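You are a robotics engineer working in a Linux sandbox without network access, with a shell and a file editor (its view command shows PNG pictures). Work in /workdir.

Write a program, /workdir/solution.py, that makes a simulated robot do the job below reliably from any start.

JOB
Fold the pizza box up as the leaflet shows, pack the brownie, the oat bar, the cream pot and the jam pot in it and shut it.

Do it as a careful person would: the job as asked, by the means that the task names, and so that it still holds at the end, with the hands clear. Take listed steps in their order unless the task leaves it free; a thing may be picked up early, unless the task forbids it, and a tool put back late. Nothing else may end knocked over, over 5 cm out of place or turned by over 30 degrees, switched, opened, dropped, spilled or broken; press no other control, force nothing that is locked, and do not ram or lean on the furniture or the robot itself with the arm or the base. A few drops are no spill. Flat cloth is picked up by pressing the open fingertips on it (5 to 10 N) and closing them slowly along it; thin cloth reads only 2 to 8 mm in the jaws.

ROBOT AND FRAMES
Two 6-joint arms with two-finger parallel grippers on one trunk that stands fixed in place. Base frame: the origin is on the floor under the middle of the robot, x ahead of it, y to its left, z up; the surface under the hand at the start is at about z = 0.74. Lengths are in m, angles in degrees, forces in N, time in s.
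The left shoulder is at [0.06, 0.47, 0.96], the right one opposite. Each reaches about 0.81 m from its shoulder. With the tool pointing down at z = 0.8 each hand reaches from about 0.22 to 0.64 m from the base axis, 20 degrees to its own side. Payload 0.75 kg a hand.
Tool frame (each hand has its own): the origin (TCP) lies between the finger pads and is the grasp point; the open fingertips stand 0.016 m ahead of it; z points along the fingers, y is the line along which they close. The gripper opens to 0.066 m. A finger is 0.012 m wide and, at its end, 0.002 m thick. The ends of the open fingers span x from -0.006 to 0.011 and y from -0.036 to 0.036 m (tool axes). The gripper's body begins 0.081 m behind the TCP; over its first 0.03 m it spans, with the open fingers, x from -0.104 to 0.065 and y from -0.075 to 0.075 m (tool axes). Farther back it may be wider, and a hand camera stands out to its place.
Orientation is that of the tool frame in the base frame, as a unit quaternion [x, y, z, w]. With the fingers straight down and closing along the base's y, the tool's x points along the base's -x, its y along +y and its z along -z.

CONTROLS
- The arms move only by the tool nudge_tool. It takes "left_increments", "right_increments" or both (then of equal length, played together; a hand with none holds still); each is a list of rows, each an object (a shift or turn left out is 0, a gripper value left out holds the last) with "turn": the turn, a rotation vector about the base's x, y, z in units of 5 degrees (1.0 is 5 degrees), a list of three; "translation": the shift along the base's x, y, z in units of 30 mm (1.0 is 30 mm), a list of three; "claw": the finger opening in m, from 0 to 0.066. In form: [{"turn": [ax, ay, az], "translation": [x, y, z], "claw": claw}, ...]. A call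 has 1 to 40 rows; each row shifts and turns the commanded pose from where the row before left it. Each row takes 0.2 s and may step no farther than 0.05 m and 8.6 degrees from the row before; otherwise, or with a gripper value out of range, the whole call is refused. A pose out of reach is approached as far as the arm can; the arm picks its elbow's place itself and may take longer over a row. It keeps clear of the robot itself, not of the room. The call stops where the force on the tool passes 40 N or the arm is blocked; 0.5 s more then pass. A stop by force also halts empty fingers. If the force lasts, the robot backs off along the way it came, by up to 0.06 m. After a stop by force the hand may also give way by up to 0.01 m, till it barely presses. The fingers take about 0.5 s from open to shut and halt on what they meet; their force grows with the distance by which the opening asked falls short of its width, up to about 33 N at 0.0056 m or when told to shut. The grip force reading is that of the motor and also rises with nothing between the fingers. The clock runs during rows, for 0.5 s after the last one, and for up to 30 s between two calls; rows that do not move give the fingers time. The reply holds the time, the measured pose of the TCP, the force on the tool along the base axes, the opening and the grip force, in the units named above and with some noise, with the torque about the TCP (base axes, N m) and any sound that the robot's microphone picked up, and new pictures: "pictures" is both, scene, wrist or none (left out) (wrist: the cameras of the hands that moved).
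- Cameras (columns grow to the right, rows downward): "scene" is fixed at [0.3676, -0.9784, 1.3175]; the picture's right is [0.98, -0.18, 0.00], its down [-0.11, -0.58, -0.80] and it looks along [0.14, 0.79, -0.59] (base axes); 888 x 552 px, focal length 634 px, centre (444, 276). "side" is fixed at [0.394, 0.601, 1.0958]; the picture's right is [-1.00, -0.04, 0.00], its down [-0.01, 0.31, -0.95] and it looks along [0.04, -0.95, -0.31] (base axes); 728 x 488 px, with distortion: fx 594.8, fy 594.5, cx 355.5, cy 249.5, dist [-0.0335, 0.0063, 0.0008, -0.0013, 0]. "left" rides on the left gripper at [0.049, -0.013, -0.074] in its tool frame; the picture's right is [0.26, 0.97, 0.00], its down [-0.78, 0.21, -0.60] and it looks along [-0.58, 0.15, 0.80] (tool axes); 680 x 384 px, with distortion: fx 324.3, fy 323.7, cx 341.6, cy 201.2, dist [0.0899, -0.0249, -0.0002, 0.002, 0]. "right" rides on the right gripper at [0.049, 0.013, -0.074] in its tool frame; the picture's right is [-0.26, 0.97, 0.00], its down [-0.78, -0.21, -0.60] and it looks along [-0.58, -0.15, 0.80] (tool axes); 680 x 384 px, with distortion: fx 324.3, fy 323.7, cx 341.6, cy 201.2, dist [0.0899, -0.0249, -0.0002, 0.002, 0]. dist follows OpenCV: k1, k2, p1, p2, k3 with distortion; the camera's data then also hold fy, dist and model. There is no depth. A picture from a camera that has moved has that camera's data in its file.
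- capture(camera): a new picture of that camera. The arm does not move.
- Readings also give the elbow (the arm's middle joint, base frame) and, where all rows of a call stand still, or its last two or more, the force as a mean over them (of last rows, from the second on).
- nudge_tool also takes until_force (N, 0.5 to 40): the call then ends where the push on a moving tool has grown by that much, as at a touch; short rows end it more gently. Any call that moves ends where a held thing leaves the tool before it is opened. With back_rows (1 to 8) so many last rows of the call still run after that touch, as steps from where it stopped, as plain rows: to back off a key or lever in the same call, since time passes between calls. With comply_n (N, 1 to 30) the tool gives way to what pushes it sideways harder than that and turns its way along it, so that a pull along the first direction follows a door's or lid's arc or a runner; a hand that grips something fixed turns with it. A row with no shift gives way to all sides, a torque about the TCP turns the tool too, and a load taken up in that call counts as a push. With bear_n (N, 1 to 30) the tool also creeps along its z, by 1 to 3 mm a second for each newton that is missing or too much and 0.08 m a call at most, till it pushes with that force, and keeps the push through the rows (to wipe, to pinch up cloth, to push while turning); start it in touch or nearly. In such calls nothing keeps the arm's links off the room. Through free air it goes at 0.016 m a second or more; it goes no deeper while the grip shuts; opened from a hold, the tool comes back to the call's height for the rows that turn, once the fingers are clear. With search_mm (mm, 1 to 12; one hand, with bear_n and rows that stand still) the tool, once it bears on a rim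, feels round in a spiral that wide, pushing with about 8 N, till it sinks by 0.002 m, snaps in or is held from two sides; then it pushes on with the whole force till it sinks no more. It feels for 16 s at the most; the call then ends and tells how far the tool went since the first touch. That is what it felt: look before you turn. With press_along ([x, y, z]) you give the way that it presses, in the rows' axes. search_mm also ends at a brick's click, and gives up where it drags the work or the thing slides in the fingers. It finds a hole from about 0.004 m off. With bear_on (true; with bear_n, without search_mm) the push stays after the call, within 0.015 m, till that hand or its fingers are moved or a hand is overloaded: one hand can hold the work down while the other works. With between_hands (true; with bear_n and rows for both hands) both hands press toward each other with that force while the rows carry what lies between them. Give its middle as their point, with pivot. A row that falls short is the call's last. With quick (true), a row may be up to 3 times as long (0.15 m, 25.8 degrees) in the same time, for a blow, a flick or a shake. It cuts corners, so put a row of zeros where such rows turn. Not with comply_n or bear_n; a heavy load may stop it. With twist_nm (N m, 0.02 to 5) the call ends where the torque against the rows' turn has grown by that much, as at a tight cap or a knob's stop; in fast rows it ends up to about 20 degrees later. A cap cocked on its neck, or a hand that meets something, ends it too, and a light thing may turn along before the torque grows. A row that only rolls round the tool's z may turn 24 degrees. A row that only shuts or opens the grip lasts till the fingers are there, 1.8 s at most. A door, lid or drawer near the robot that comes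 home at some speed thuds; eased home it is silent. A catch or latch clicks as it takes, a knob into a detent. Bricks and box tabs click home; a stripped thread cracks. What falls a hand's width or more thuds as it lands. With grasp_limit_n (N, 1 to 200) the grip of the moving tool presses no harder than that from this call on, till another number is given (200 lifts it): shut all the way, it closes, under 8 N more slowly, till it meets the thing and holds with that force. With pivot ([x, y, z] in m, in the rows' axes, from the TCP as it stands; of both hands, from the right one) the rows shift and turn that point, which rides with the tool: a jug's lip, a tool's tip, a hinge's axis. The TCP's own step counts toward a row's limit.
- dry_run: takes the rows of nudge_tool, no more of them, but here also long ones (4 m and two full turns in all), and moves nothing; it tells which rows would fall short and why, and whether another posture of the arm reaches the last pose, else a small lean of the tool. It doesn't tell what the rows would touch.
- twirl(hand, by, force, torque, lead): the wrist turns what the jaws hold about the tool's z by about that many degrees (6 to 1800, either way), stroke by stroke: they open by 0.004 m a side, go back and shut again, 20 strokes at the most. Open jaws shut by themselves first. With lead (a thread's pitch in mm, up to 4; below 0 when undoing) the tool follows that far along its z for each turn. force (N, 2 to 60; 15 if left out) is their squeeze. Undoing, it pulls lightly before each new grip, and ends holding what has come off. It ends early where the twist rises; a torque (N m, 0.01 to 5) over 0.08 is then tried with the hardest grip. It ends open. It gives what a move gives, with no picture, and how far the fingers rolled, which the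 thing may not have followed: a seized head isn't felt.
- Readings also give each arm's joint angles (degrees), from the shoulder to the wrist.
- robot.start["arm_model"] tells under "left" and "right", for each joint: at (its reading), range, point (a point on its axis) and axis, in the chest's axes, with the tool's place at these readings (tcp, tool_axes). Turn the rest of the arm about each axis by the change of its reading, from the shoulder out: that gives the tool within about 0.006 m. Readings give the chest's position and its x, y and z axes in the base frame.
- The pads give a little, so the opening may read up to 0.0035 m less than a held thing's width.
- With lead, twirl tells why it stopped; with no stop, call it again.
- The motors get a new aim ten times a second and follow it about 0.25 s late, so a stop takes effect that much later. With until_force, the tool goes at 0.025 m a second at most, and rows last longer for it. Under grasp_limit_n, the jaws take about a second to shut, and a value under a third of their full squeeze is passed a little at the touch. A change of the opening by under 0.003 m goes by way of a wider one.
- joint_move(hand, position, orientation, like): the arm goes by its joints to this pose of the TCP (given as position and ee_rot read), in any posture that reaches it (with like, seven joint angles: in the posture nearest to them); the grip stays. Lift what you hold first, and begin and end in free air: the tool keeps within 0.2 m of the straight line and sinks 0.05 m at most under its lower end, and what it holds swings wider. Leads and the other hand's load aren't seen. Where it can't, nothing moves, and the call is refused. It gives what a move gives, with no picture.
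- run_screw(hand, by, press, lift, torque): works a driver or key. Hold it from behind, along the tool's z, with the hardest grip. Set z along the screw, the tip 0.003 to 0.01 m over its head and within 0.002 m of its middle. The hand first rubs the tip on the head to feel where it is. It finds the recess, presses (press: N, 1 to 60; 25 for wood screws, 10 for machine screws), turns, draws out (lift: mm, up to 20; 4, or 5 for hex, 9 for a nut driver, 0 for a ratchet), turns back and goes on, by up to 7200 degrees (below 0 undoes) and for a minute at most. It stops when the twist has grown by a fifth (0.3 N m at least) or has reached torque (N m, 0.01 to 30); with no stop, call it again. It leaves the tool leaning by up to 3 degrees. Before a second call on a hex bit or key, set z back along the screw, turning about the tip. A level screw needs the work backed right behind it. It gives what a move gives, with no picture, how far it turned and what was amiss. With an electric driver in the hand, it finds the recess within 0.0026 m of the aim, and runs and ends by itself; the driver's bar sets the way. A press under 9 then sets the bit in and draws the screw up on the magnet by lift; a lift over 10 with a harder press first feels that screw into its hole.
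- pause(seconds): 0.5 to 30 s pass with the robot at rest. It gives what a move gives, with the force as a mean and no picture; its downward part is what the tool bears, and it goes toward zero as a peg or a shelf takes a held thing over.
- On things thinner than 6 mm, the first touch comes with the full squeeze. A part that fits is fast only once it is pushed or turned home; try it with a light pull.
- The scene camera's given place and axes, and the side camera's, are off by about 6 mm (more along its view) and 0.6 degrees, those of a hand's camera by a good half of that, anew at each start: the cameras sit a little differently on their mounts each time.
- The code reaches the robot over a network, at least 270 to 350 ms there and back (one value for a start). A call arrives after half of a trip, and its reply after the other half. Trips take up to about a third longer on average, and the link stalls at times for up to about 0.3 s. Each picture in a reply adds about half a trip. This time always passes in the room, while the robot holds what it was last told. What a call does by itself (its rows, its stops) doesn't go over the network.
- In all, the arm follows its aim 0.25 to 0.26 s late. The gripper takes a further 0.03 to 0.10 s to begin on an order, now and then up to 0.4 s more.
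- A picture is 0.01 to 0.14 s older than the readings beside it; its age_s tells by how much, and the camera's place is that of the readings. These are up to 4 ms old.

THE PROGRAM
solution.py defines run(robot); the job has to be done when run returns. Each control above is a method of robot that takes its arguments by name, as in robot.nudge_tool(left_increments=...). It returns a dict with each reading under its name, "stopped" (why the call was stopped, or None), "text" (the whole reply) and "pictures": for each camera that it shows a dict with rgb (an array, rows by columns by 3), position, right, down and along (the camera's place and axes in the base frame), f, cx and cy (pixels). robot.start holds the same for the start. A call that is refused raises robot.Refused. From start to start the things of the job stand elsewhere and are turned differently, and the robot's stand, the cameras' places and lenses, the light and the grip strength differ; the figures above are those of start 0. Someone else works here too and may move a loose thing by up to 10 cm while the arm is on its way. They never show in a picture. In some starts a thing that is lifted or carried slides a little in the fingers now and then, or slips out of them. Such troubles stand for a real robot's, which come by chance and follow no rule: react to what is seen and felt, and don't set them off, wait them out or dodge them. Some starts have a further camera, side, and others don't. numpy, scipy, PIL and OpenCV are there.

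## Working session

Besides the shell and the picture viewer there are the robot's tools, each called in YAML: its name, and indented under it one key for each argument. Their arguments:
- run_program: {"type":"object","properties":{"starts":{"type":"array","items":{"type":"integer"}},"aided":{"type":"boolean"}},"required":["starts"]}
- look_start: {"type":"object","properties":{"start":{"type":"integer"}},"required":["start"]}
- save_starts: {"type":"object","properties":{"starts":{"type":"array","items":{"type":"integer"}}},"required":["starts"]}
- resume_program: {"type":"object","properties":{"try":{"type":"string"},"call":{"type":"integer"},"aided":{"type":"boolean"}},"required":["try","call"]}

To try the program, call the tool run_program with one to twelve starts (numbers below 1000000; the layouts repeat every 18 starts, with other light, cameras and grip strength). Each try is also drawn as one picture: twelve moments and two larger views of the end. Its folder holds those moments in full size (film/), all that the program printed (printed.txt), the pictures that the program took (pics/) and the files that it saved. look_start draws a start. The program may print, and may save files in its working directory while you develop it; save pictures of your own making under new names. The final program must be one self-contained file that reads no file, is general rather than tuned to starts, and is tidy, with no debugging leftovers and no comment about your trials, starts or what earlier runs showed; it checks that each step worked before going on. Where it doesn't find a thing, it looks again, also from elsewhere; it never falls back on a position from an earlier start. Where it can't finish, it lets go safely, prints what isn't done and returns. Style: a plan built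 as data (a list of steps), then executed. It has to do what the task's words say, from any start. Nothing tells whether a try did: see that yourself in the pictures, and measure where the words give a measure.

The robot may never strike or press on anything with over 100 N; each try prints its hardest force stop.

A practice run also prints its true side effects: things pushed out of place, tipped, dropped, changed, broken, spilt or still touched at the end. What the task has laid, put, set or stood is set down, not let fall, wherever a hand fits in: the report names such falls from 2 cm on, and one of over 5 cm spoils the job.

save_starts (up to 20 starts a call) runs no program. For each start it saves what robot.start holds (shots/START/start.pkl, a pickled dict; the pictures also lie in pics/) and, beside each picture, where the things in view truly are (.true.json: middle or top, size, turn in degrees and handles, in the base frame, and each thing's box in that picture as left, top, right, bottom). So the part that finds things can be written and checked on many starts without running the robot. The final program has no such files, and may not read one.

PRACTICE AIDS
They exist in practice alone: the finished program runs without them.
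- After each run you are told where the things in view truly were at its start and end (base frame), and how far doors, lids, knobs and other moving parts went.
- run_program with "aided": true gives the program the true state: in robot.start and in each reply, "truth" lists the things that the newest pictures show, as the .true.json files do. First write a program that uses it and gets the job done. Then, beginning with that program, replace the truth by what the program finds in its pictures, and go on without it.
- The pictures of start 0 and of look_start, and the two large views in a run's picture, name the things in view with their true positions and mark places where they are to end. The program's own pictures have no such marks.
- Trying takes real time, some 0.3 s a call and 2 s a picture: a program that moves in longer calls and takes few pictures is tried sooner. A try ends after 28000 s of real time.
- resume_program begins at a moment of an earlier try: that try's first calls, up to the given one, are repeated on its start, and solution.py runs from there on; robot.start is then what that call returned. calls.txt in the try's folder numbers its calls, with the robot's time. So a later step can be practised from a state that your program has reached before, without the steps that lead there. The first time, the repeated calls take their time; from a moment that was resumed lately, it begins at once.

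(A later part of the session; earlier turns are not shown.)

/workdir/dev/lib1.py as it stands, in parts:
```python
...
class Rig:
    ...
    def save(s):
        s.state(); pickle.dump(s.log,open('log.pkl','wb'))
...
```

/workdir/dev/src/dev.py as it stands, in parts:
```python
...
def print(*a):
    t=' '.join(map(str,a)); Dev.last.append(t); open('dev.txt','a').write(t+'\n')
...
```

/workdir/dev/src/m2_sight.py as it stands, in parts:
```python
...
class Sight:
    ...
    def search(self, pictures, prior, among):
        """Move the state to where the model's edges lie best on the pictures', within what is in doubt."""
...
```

```bash
cd /workdir && for d in runs/10[67]_start*; do if [ -d "$d" ]; then echo "== $d"; tail -n 8 $d/printed.txt | cut -c1-260; fi; done
```

```text
== runs/106_start136
The box is folded, packed and shut.
== runs/106_start137
The box is folded, packed and shut.
== runs/106_start138
The box is folded, packed and shut.
== runs/106_start139
The box is folded, packed and shut.
== runs/106_start140
The box is folded, packed and shut.
== runs/106_start141
The box is folded, packed and shut.
== runs/106_start142
The box is folded, packed and shut.
== runs/106_start143
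The box is folded, packed and shut.
== runs/106_start144
The box is folded, packed and shut.
== runs/106_start145
The box is folded, packed and shut.
== runs/106_start146
The box is folded, packed and shut.
== runs/106_start147
The box is folded, packed and shut.
== runs/107_start148
The box is folded, packed and shut.
== runs/107_start149
- raise lid
- let go
- pack (brownie)
- pack (oat bar)
- pack (jam pot)
- pack (cream pot)
- check packing
- shut lid
== runs/107_start150
The box is folded, packed and shut.
== runs/107_start151
The box is folded, packed and shut.
== runs/107_start152
The box is folded, packed and shut.
== runs/107_start153
The box is folded, packed and shut.
```

View /workdir/runs/107_start148/film.png

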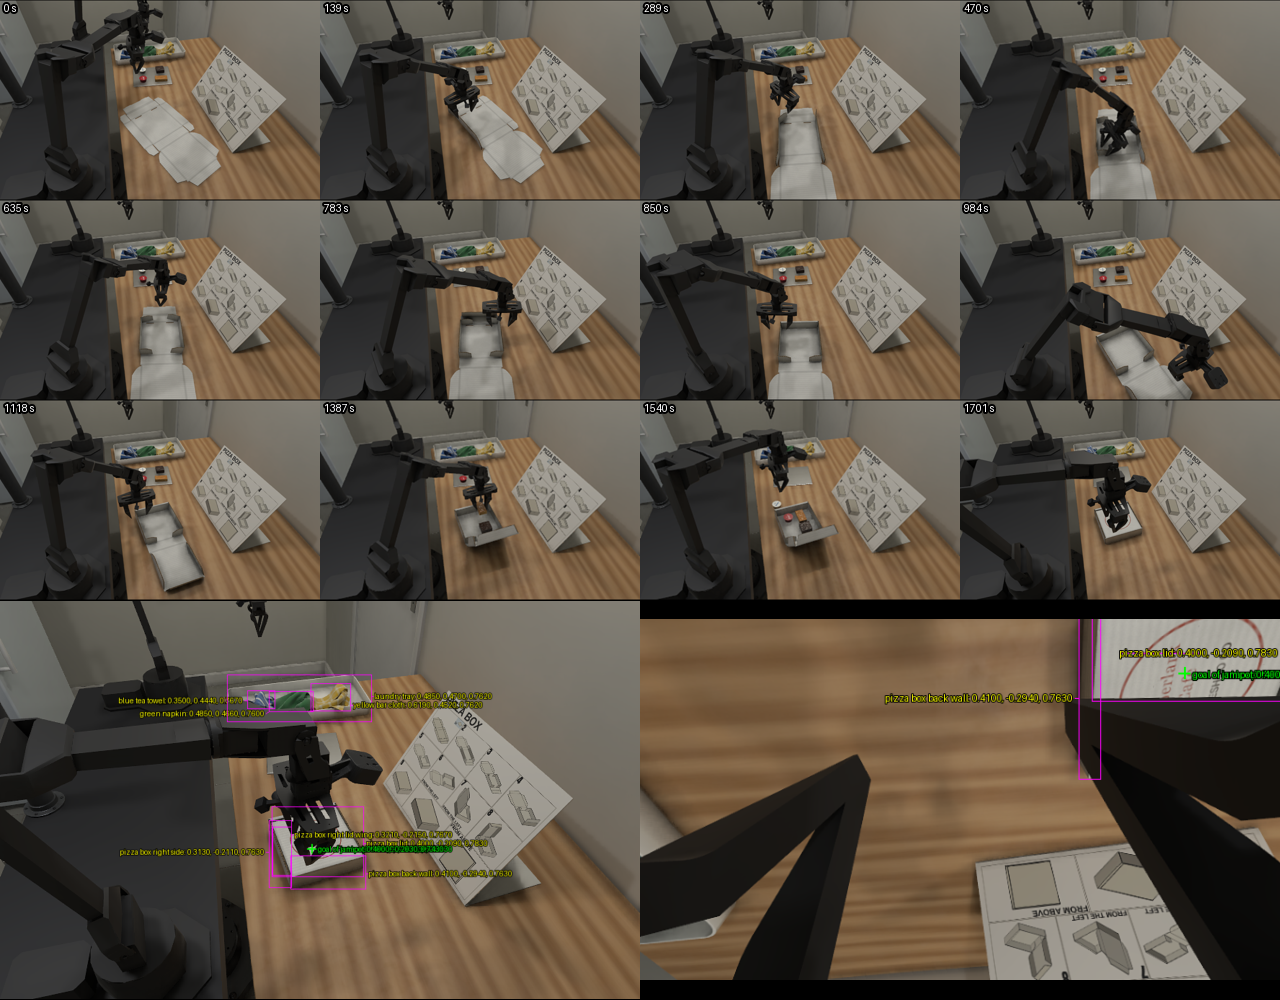

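View /workdir/runs/107_start149/film.png

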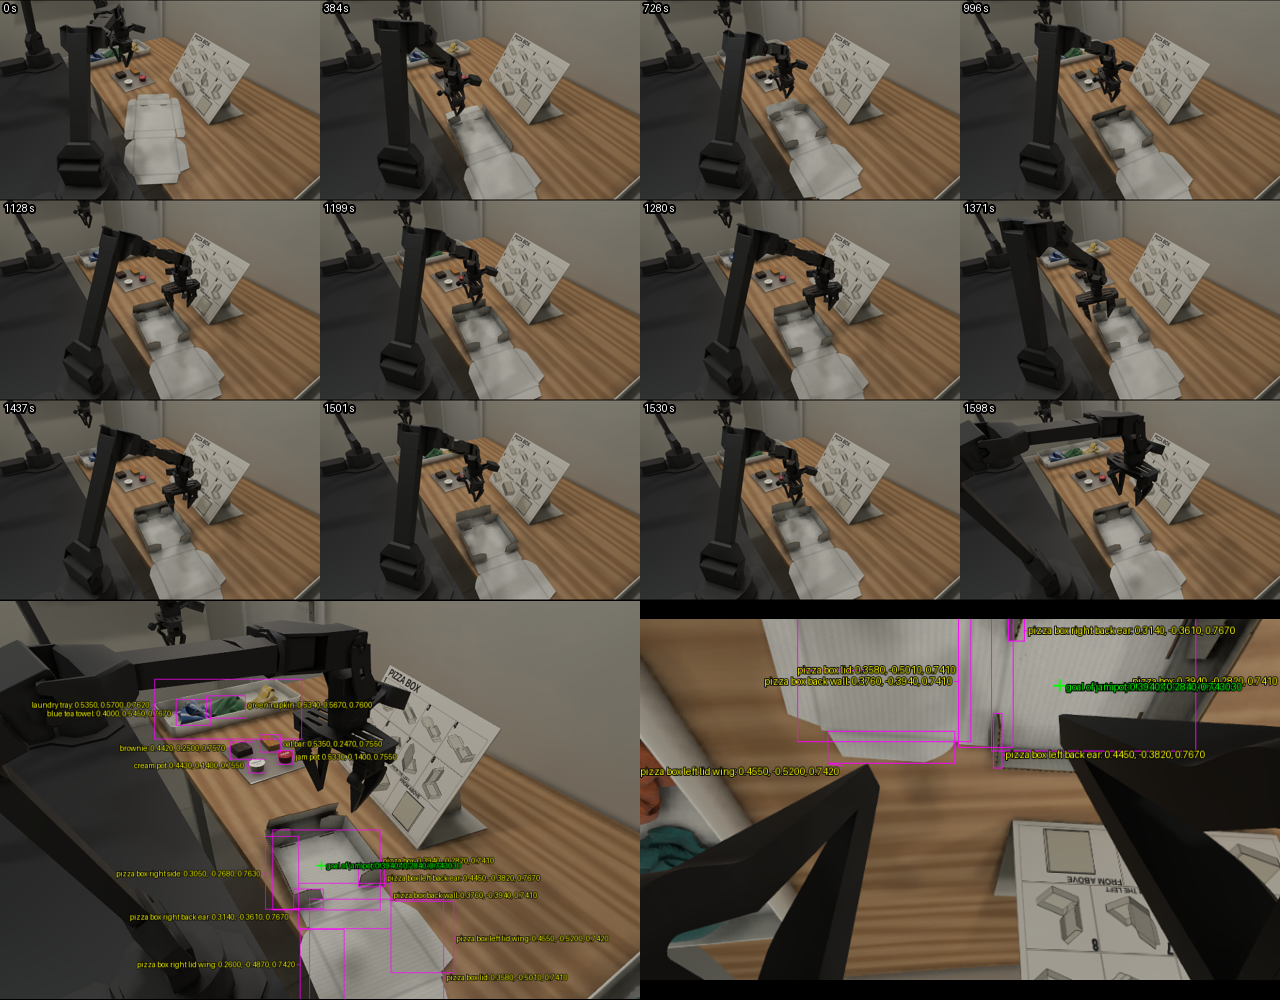

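View /workdir/runs/107_start150/film.png

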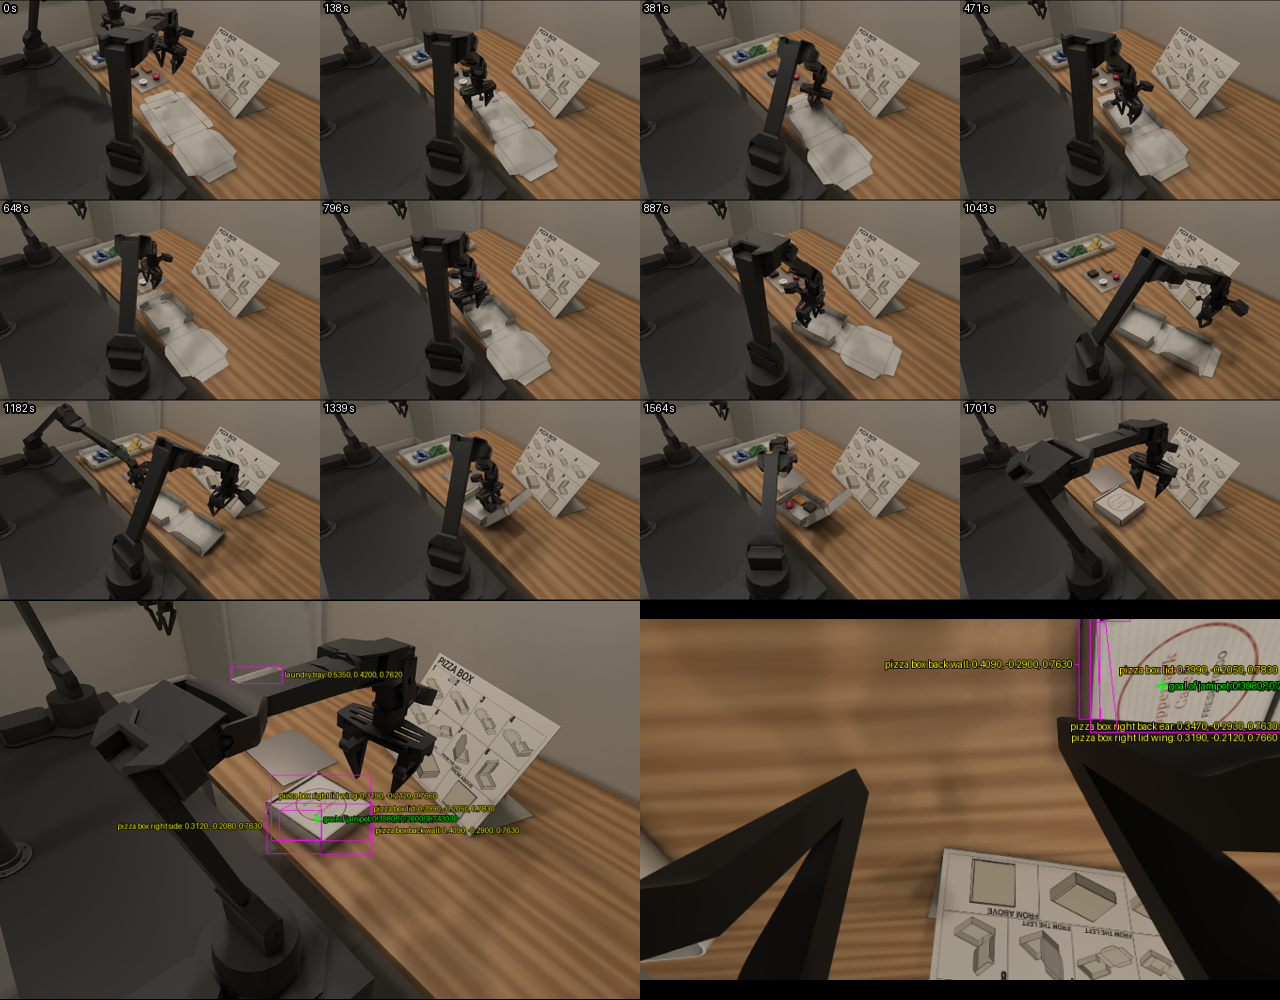

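View /workdir/runs/107_start151/film.png

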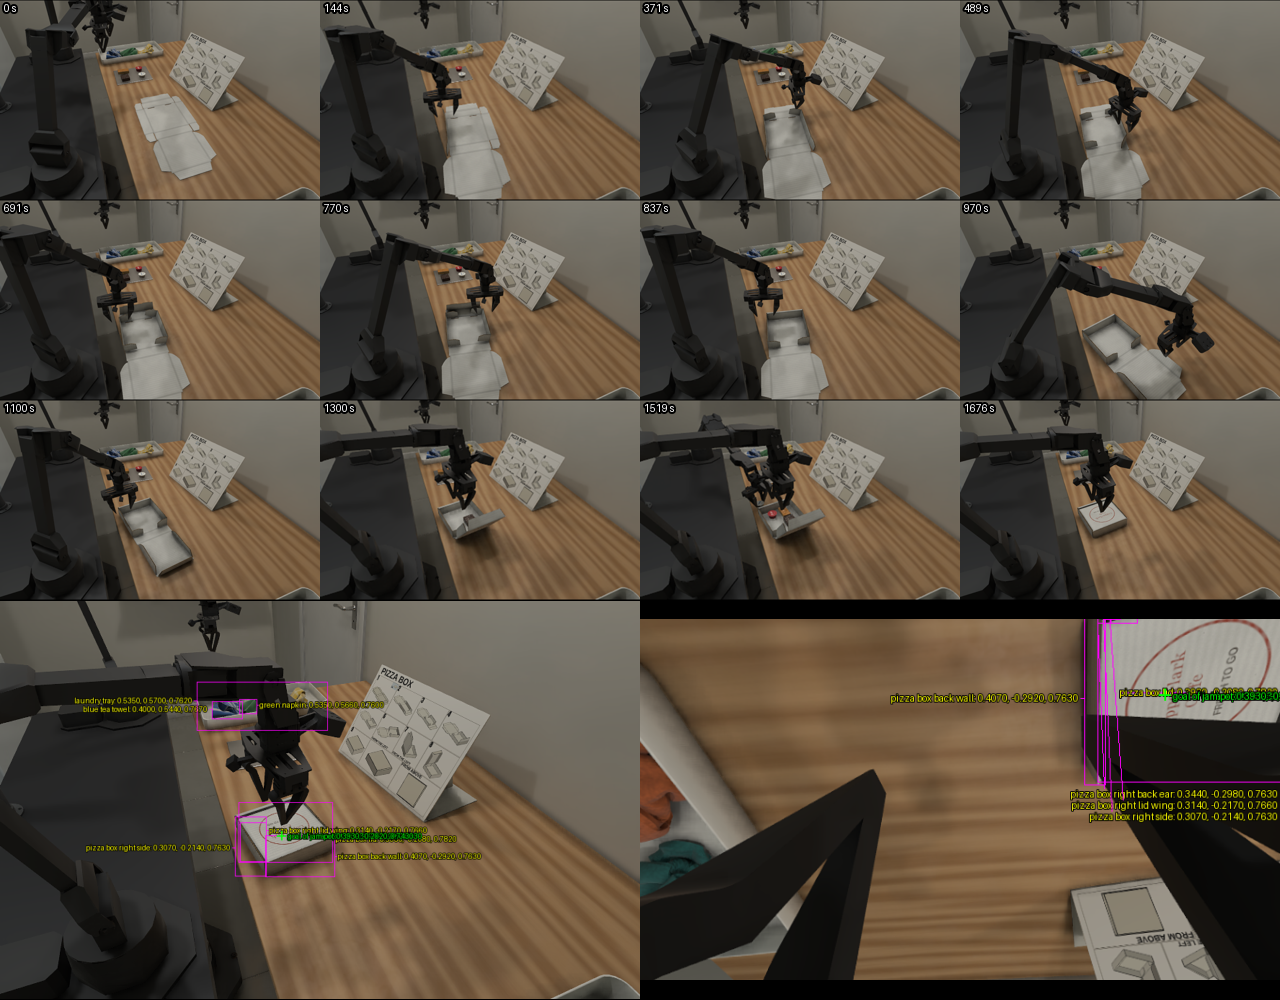

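View /workdir/runs/107_start152/film.png

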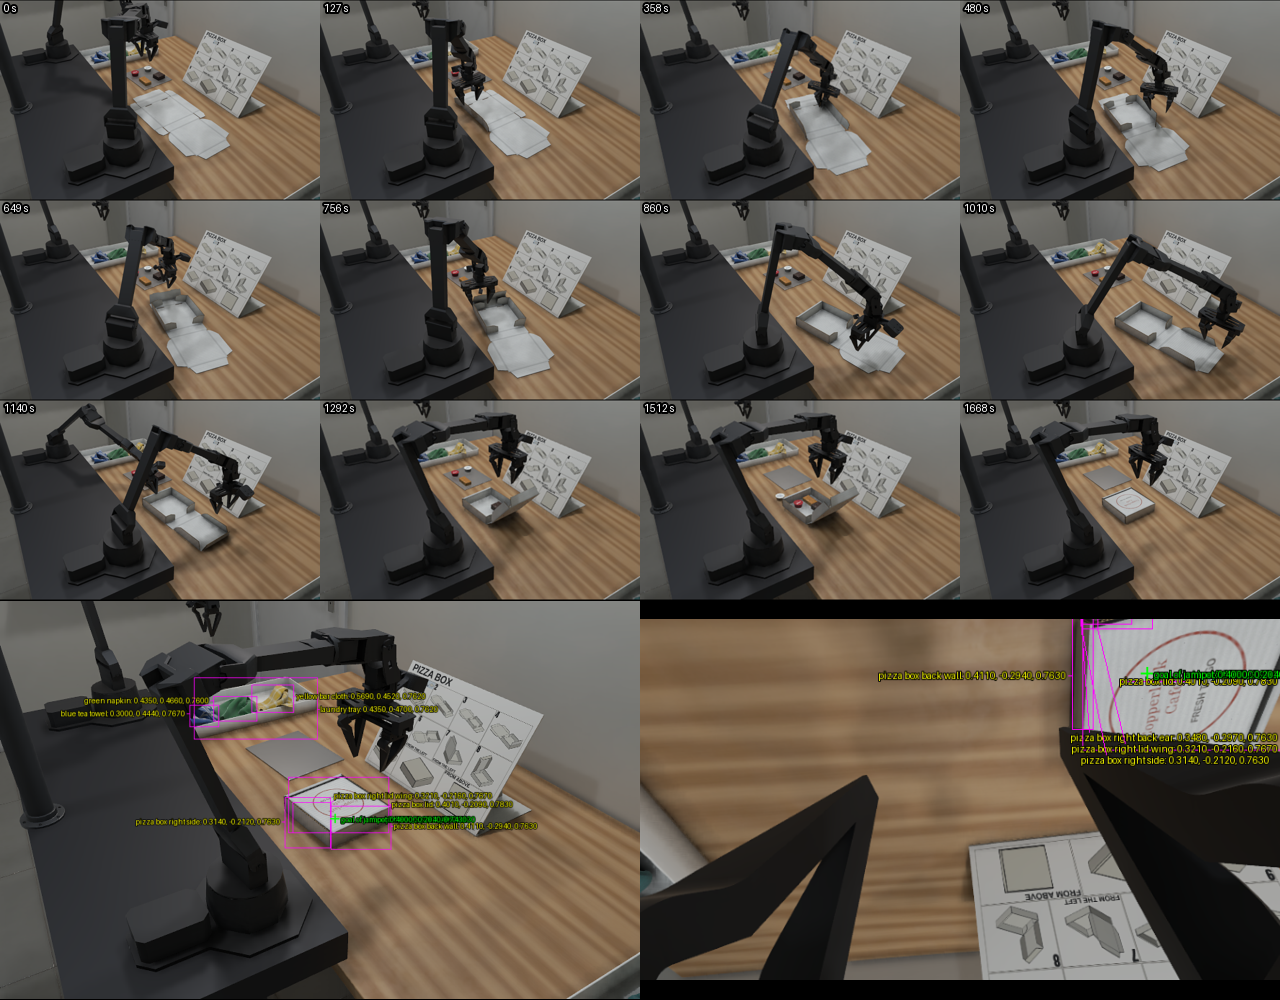

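View /workdir/runs/107_start153/film.png

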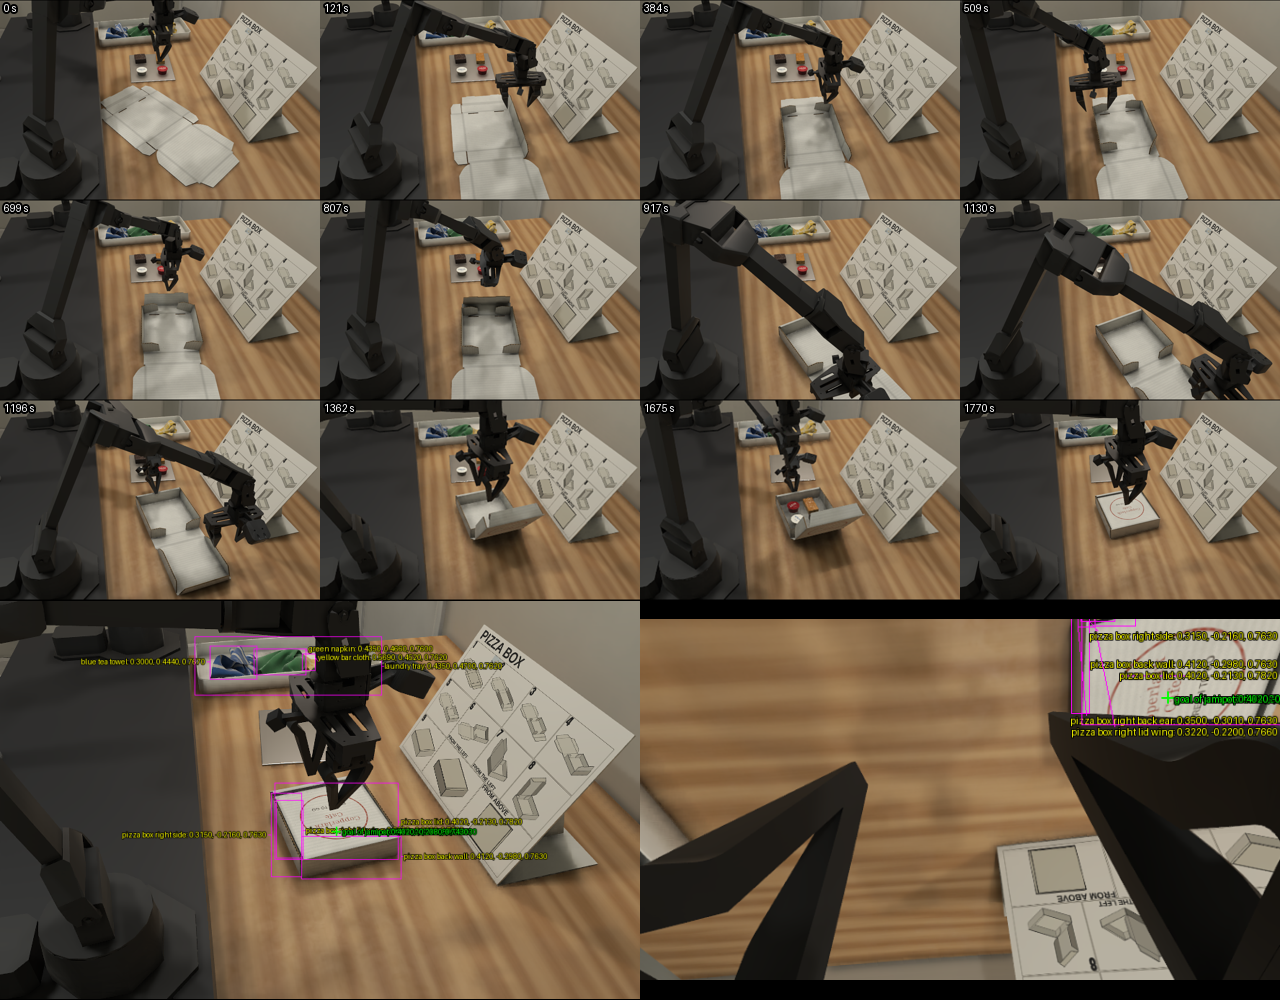

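```bash
cd /workdir && ls runs/107_start152/film runs/107_start148/film; grep -n "def pack" -A75 solution.py | head -190; for s in 148 150 151 152 153; do echo == $s; grep -ciE "thud|left the|leaves|slip" runs/107_start$s/calls.txt; cat runs/107_start$s/printed.txt | head; done; tail -n 5 runs/107_start152/calls.txt | cut -c1-220
```

```text
runs/107_start148/film:
00_0s.png
01_139s.png
02_289s.png
03_470s.png
04_635s.png
05_783s.png
06_850s.png
07_984s.png
08_1118s.png
09_1387s.png
10_1540s.png
11_1701s.png

runs/107_start152/film:
00_0s.png
01_127s.png
02_358s.png
03_480s.png
04_649s.png
05_756s.png
06_860s.png
07_1010s.png
08_1140s.png
09_1292s.png
10_1512s.png
11_1668s.png
1842:def packed(job, snack):
1843-    """Whether a snack has been set down in its spot in the box, or lies elsewhere in it where the fingers do not get round it."""
1844-    if snack.stays or not in_box(job, snack):
1845-        return snack.stays
1846-    astray = np.linalg.norm(job.sight.box.inv()(snack.pose.p)[:2] - snack.spot[:2])
1847-    return astray < 16 and not snack.dropped or room(job, snack, next_move(job, snack)[1]) < 0
1848-
1849-
1850-def move_on(job, snack):
1851-    """Take a snack into the box or to the relay, after a look from close by. False if it is not found, not held or not seen there after."""
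1852-    for _ in range(3):
1853-        if next_move(job, snack)[0] is job.right:
1854-            job.look_down()
1855-        (arm, take, leave, clear), before = next_move(job, snack), snack.pose
1856-        job.clear_way(arm)
1857-        arm.travel(backed_off(take), claw=OPEN, height=880)
1858-        if not see(job, arm, snack):
1859-            return False
1860-        if snack.pose.near(before, 20, 15):
1861-            take = snack.pose @ before.inv() @ take
1862-            return line_up(job, arm, snack, take) and carry(job, arm, snack, take, leave, clear) and see(job, arm, snack)
1863-    return False
1864-
1865-
1866:def pack(job, name):
1867-    """Put a snack in its spot in the box."""
1868-    snack = job.snacks[name]
1869-    if not (snack.pose or snack.stays or search(job, snack)):
1870-        raise Trouble(f'the {name} is not to be seen')
1871-    for _ in range(10):
1872-        if packed(job, snack):
1873-            return
1874-        if not move_on(job, snack):
1875-            recover(job, snack)
1876-    raise Trouble(f'the {name} does not get into the box')
1877-
1878-
1879-def check_packing(job):
1880-    """See that all the snacks are in the box, and pack again any that is not."""
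1881-    for name, snack in job.snacks.items():
1882-        job.look_down()
1883-        if not (snack.stays or see(job, job.right, snack)):
1884-            recover(job, snack)
1885-        pack(job, name)
1886-
1887-
1888-PLAN = [
1889-    (survey,),
1890-    (make_room,),
1891-    (fold, 'right side', 85, 156),
1892-    (set_station, 105, -275, 170),
1893-    (fold, 'left side', 83, 156),
1894-    (fold_ear, 'right front ear', 62, 125),
1895-    (fold_ear, 'left front ear', 62, 125),
1896-    (fold_ear, 'right back ear', 84, 152),
1897-    (fold_ear, 'left back ear', 84, 152),
1898-    (fold, 'wall top', 55, 113),
1899-    (fold, 'front wall', 52, 93),
1900-    (lock_front,),
1901-    (set_station, 95, -350, 198),
1902-    (fold, 'right lid wing', 85, 158),
1903-    (fold, 'left lid wing', 85, 158),
1904-    (fold, 'lid flap', 62, 118),
1905-    (set_station, 75, -205, 187, 14),
1906-    (hold_front,),
1907-    (lift_lid,),
1908-    (raise_lid,),
1909-    (let_go,),
1910-    (pack, 'brownie'),
1911-    (pack, 'oat bar'),
1912-    (pack, 'jam pot'),
1913-    (pack, 'cream pot'),
1914-    (check_packing,),
1915-    (shut_lid,)]
1916-
1917-
1918-def withdraw(arm):
1919-    """Set down what a hand carries, let go and get clear."""
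1920-    arm.anchor()
1921-    if arm.claw == 0 and arm.width > 25:
1922-        arm.move(Pose([*arm.goal.p[:2], arm.job.sight.box.p[2] + 7], arm.goal.R), step=5, until_force=8)
1923-    arm.move(arm.goal, claw=min(OPEN, arm.width + 12), wait=3, grasp_limit_n=200)
1924-    arm.move(arm.goal @ Pose(-60 * Z), step=12)
1925-    arm.park()
1926-
1927-
1928-def run(robot):
1929-    job = Job(robot)
1930-    for number, (step, *details) in enumerate(PLAN):
1931-        try:
1932-            step(job, *details)
1933-        except Exception as reason:
1934-            print(f'Stopped: {reason}. Not done:')
1935-            for step, *details in PLAN[number:]:
1936-                print('-', step.__name__.replace('_', ' '), *(f'({detail})' for detail in details if isinstance(detail, str)))
1937-            for arm in (job.left, job.right):
1938-                try:
1939-                    withdraw(arm)
1940-                except Exception as reason:
1941-                    print(f'The {arm.name} hand stays where it is: {reason}.')
== 148
0
The box is folded, packed and shut.
== 150
0
The box is folded, packed and shut.
== 151
0
The box is folded, packed and shut.
== 152
0
The box is folded, packed and shut.
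== 153
0
The box is folded, packed and shut.
841 1661.6 s nudge_tool
842 1661.9 s capture
843 1662.8 s capture
844 1663.3 s capture
845 1668.0 s nudge_tool
```

```bash
cd /workdir && ls runs/107_start152/pics | tail -8; ls runs/107_start152/pics | wc -l; cat > dev/sheet_pack.py <<'E'
import sys,glob,os,re
from PIL import Image, ImageDraw
for s in (148,150,151,152,153):
    d=f'runs/107_start{s}'
    calls={}
    for l in open(d+'/calls.txt'):
        p=l.split()
        if p and p[0].isdigit(): calls[int(p[0])]=float(p[1])
    fs=sorted(f for f in glob.glob(d+'/pics/*') if f.endswith(('.png','.jpg')))
    hand=[f for f in fs if re.search('left|right',os.path.basename(f))]
    print(s,len(fs),len(hand))
    sel=hand[-56:]
    W,H=226,128
    sheet=Image.new('RGB',(W*7,H*8))
    for i,f in enumerate(sel):
        im=Image.open(f).convert('RGB').resize((W,H))
        ImageDraw.Draw(im).text((2,2),os.path.basename(f),fill=(255,255,0))
        sheet.paste(im,((i%7)*W,(i//7)*H))
    sheet.save(f'dev/pack_sheet_{s}.png')
E
python3 dev/sheet_pack.py
```

```text
877_left.json
877_left.png
886_right.json
886_right.png
887_right.json
887_right.png
888_scene.json
888_scene.png
352
148 178 114
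150 175 112
151 183 119
152 176 113
153 188 123
```

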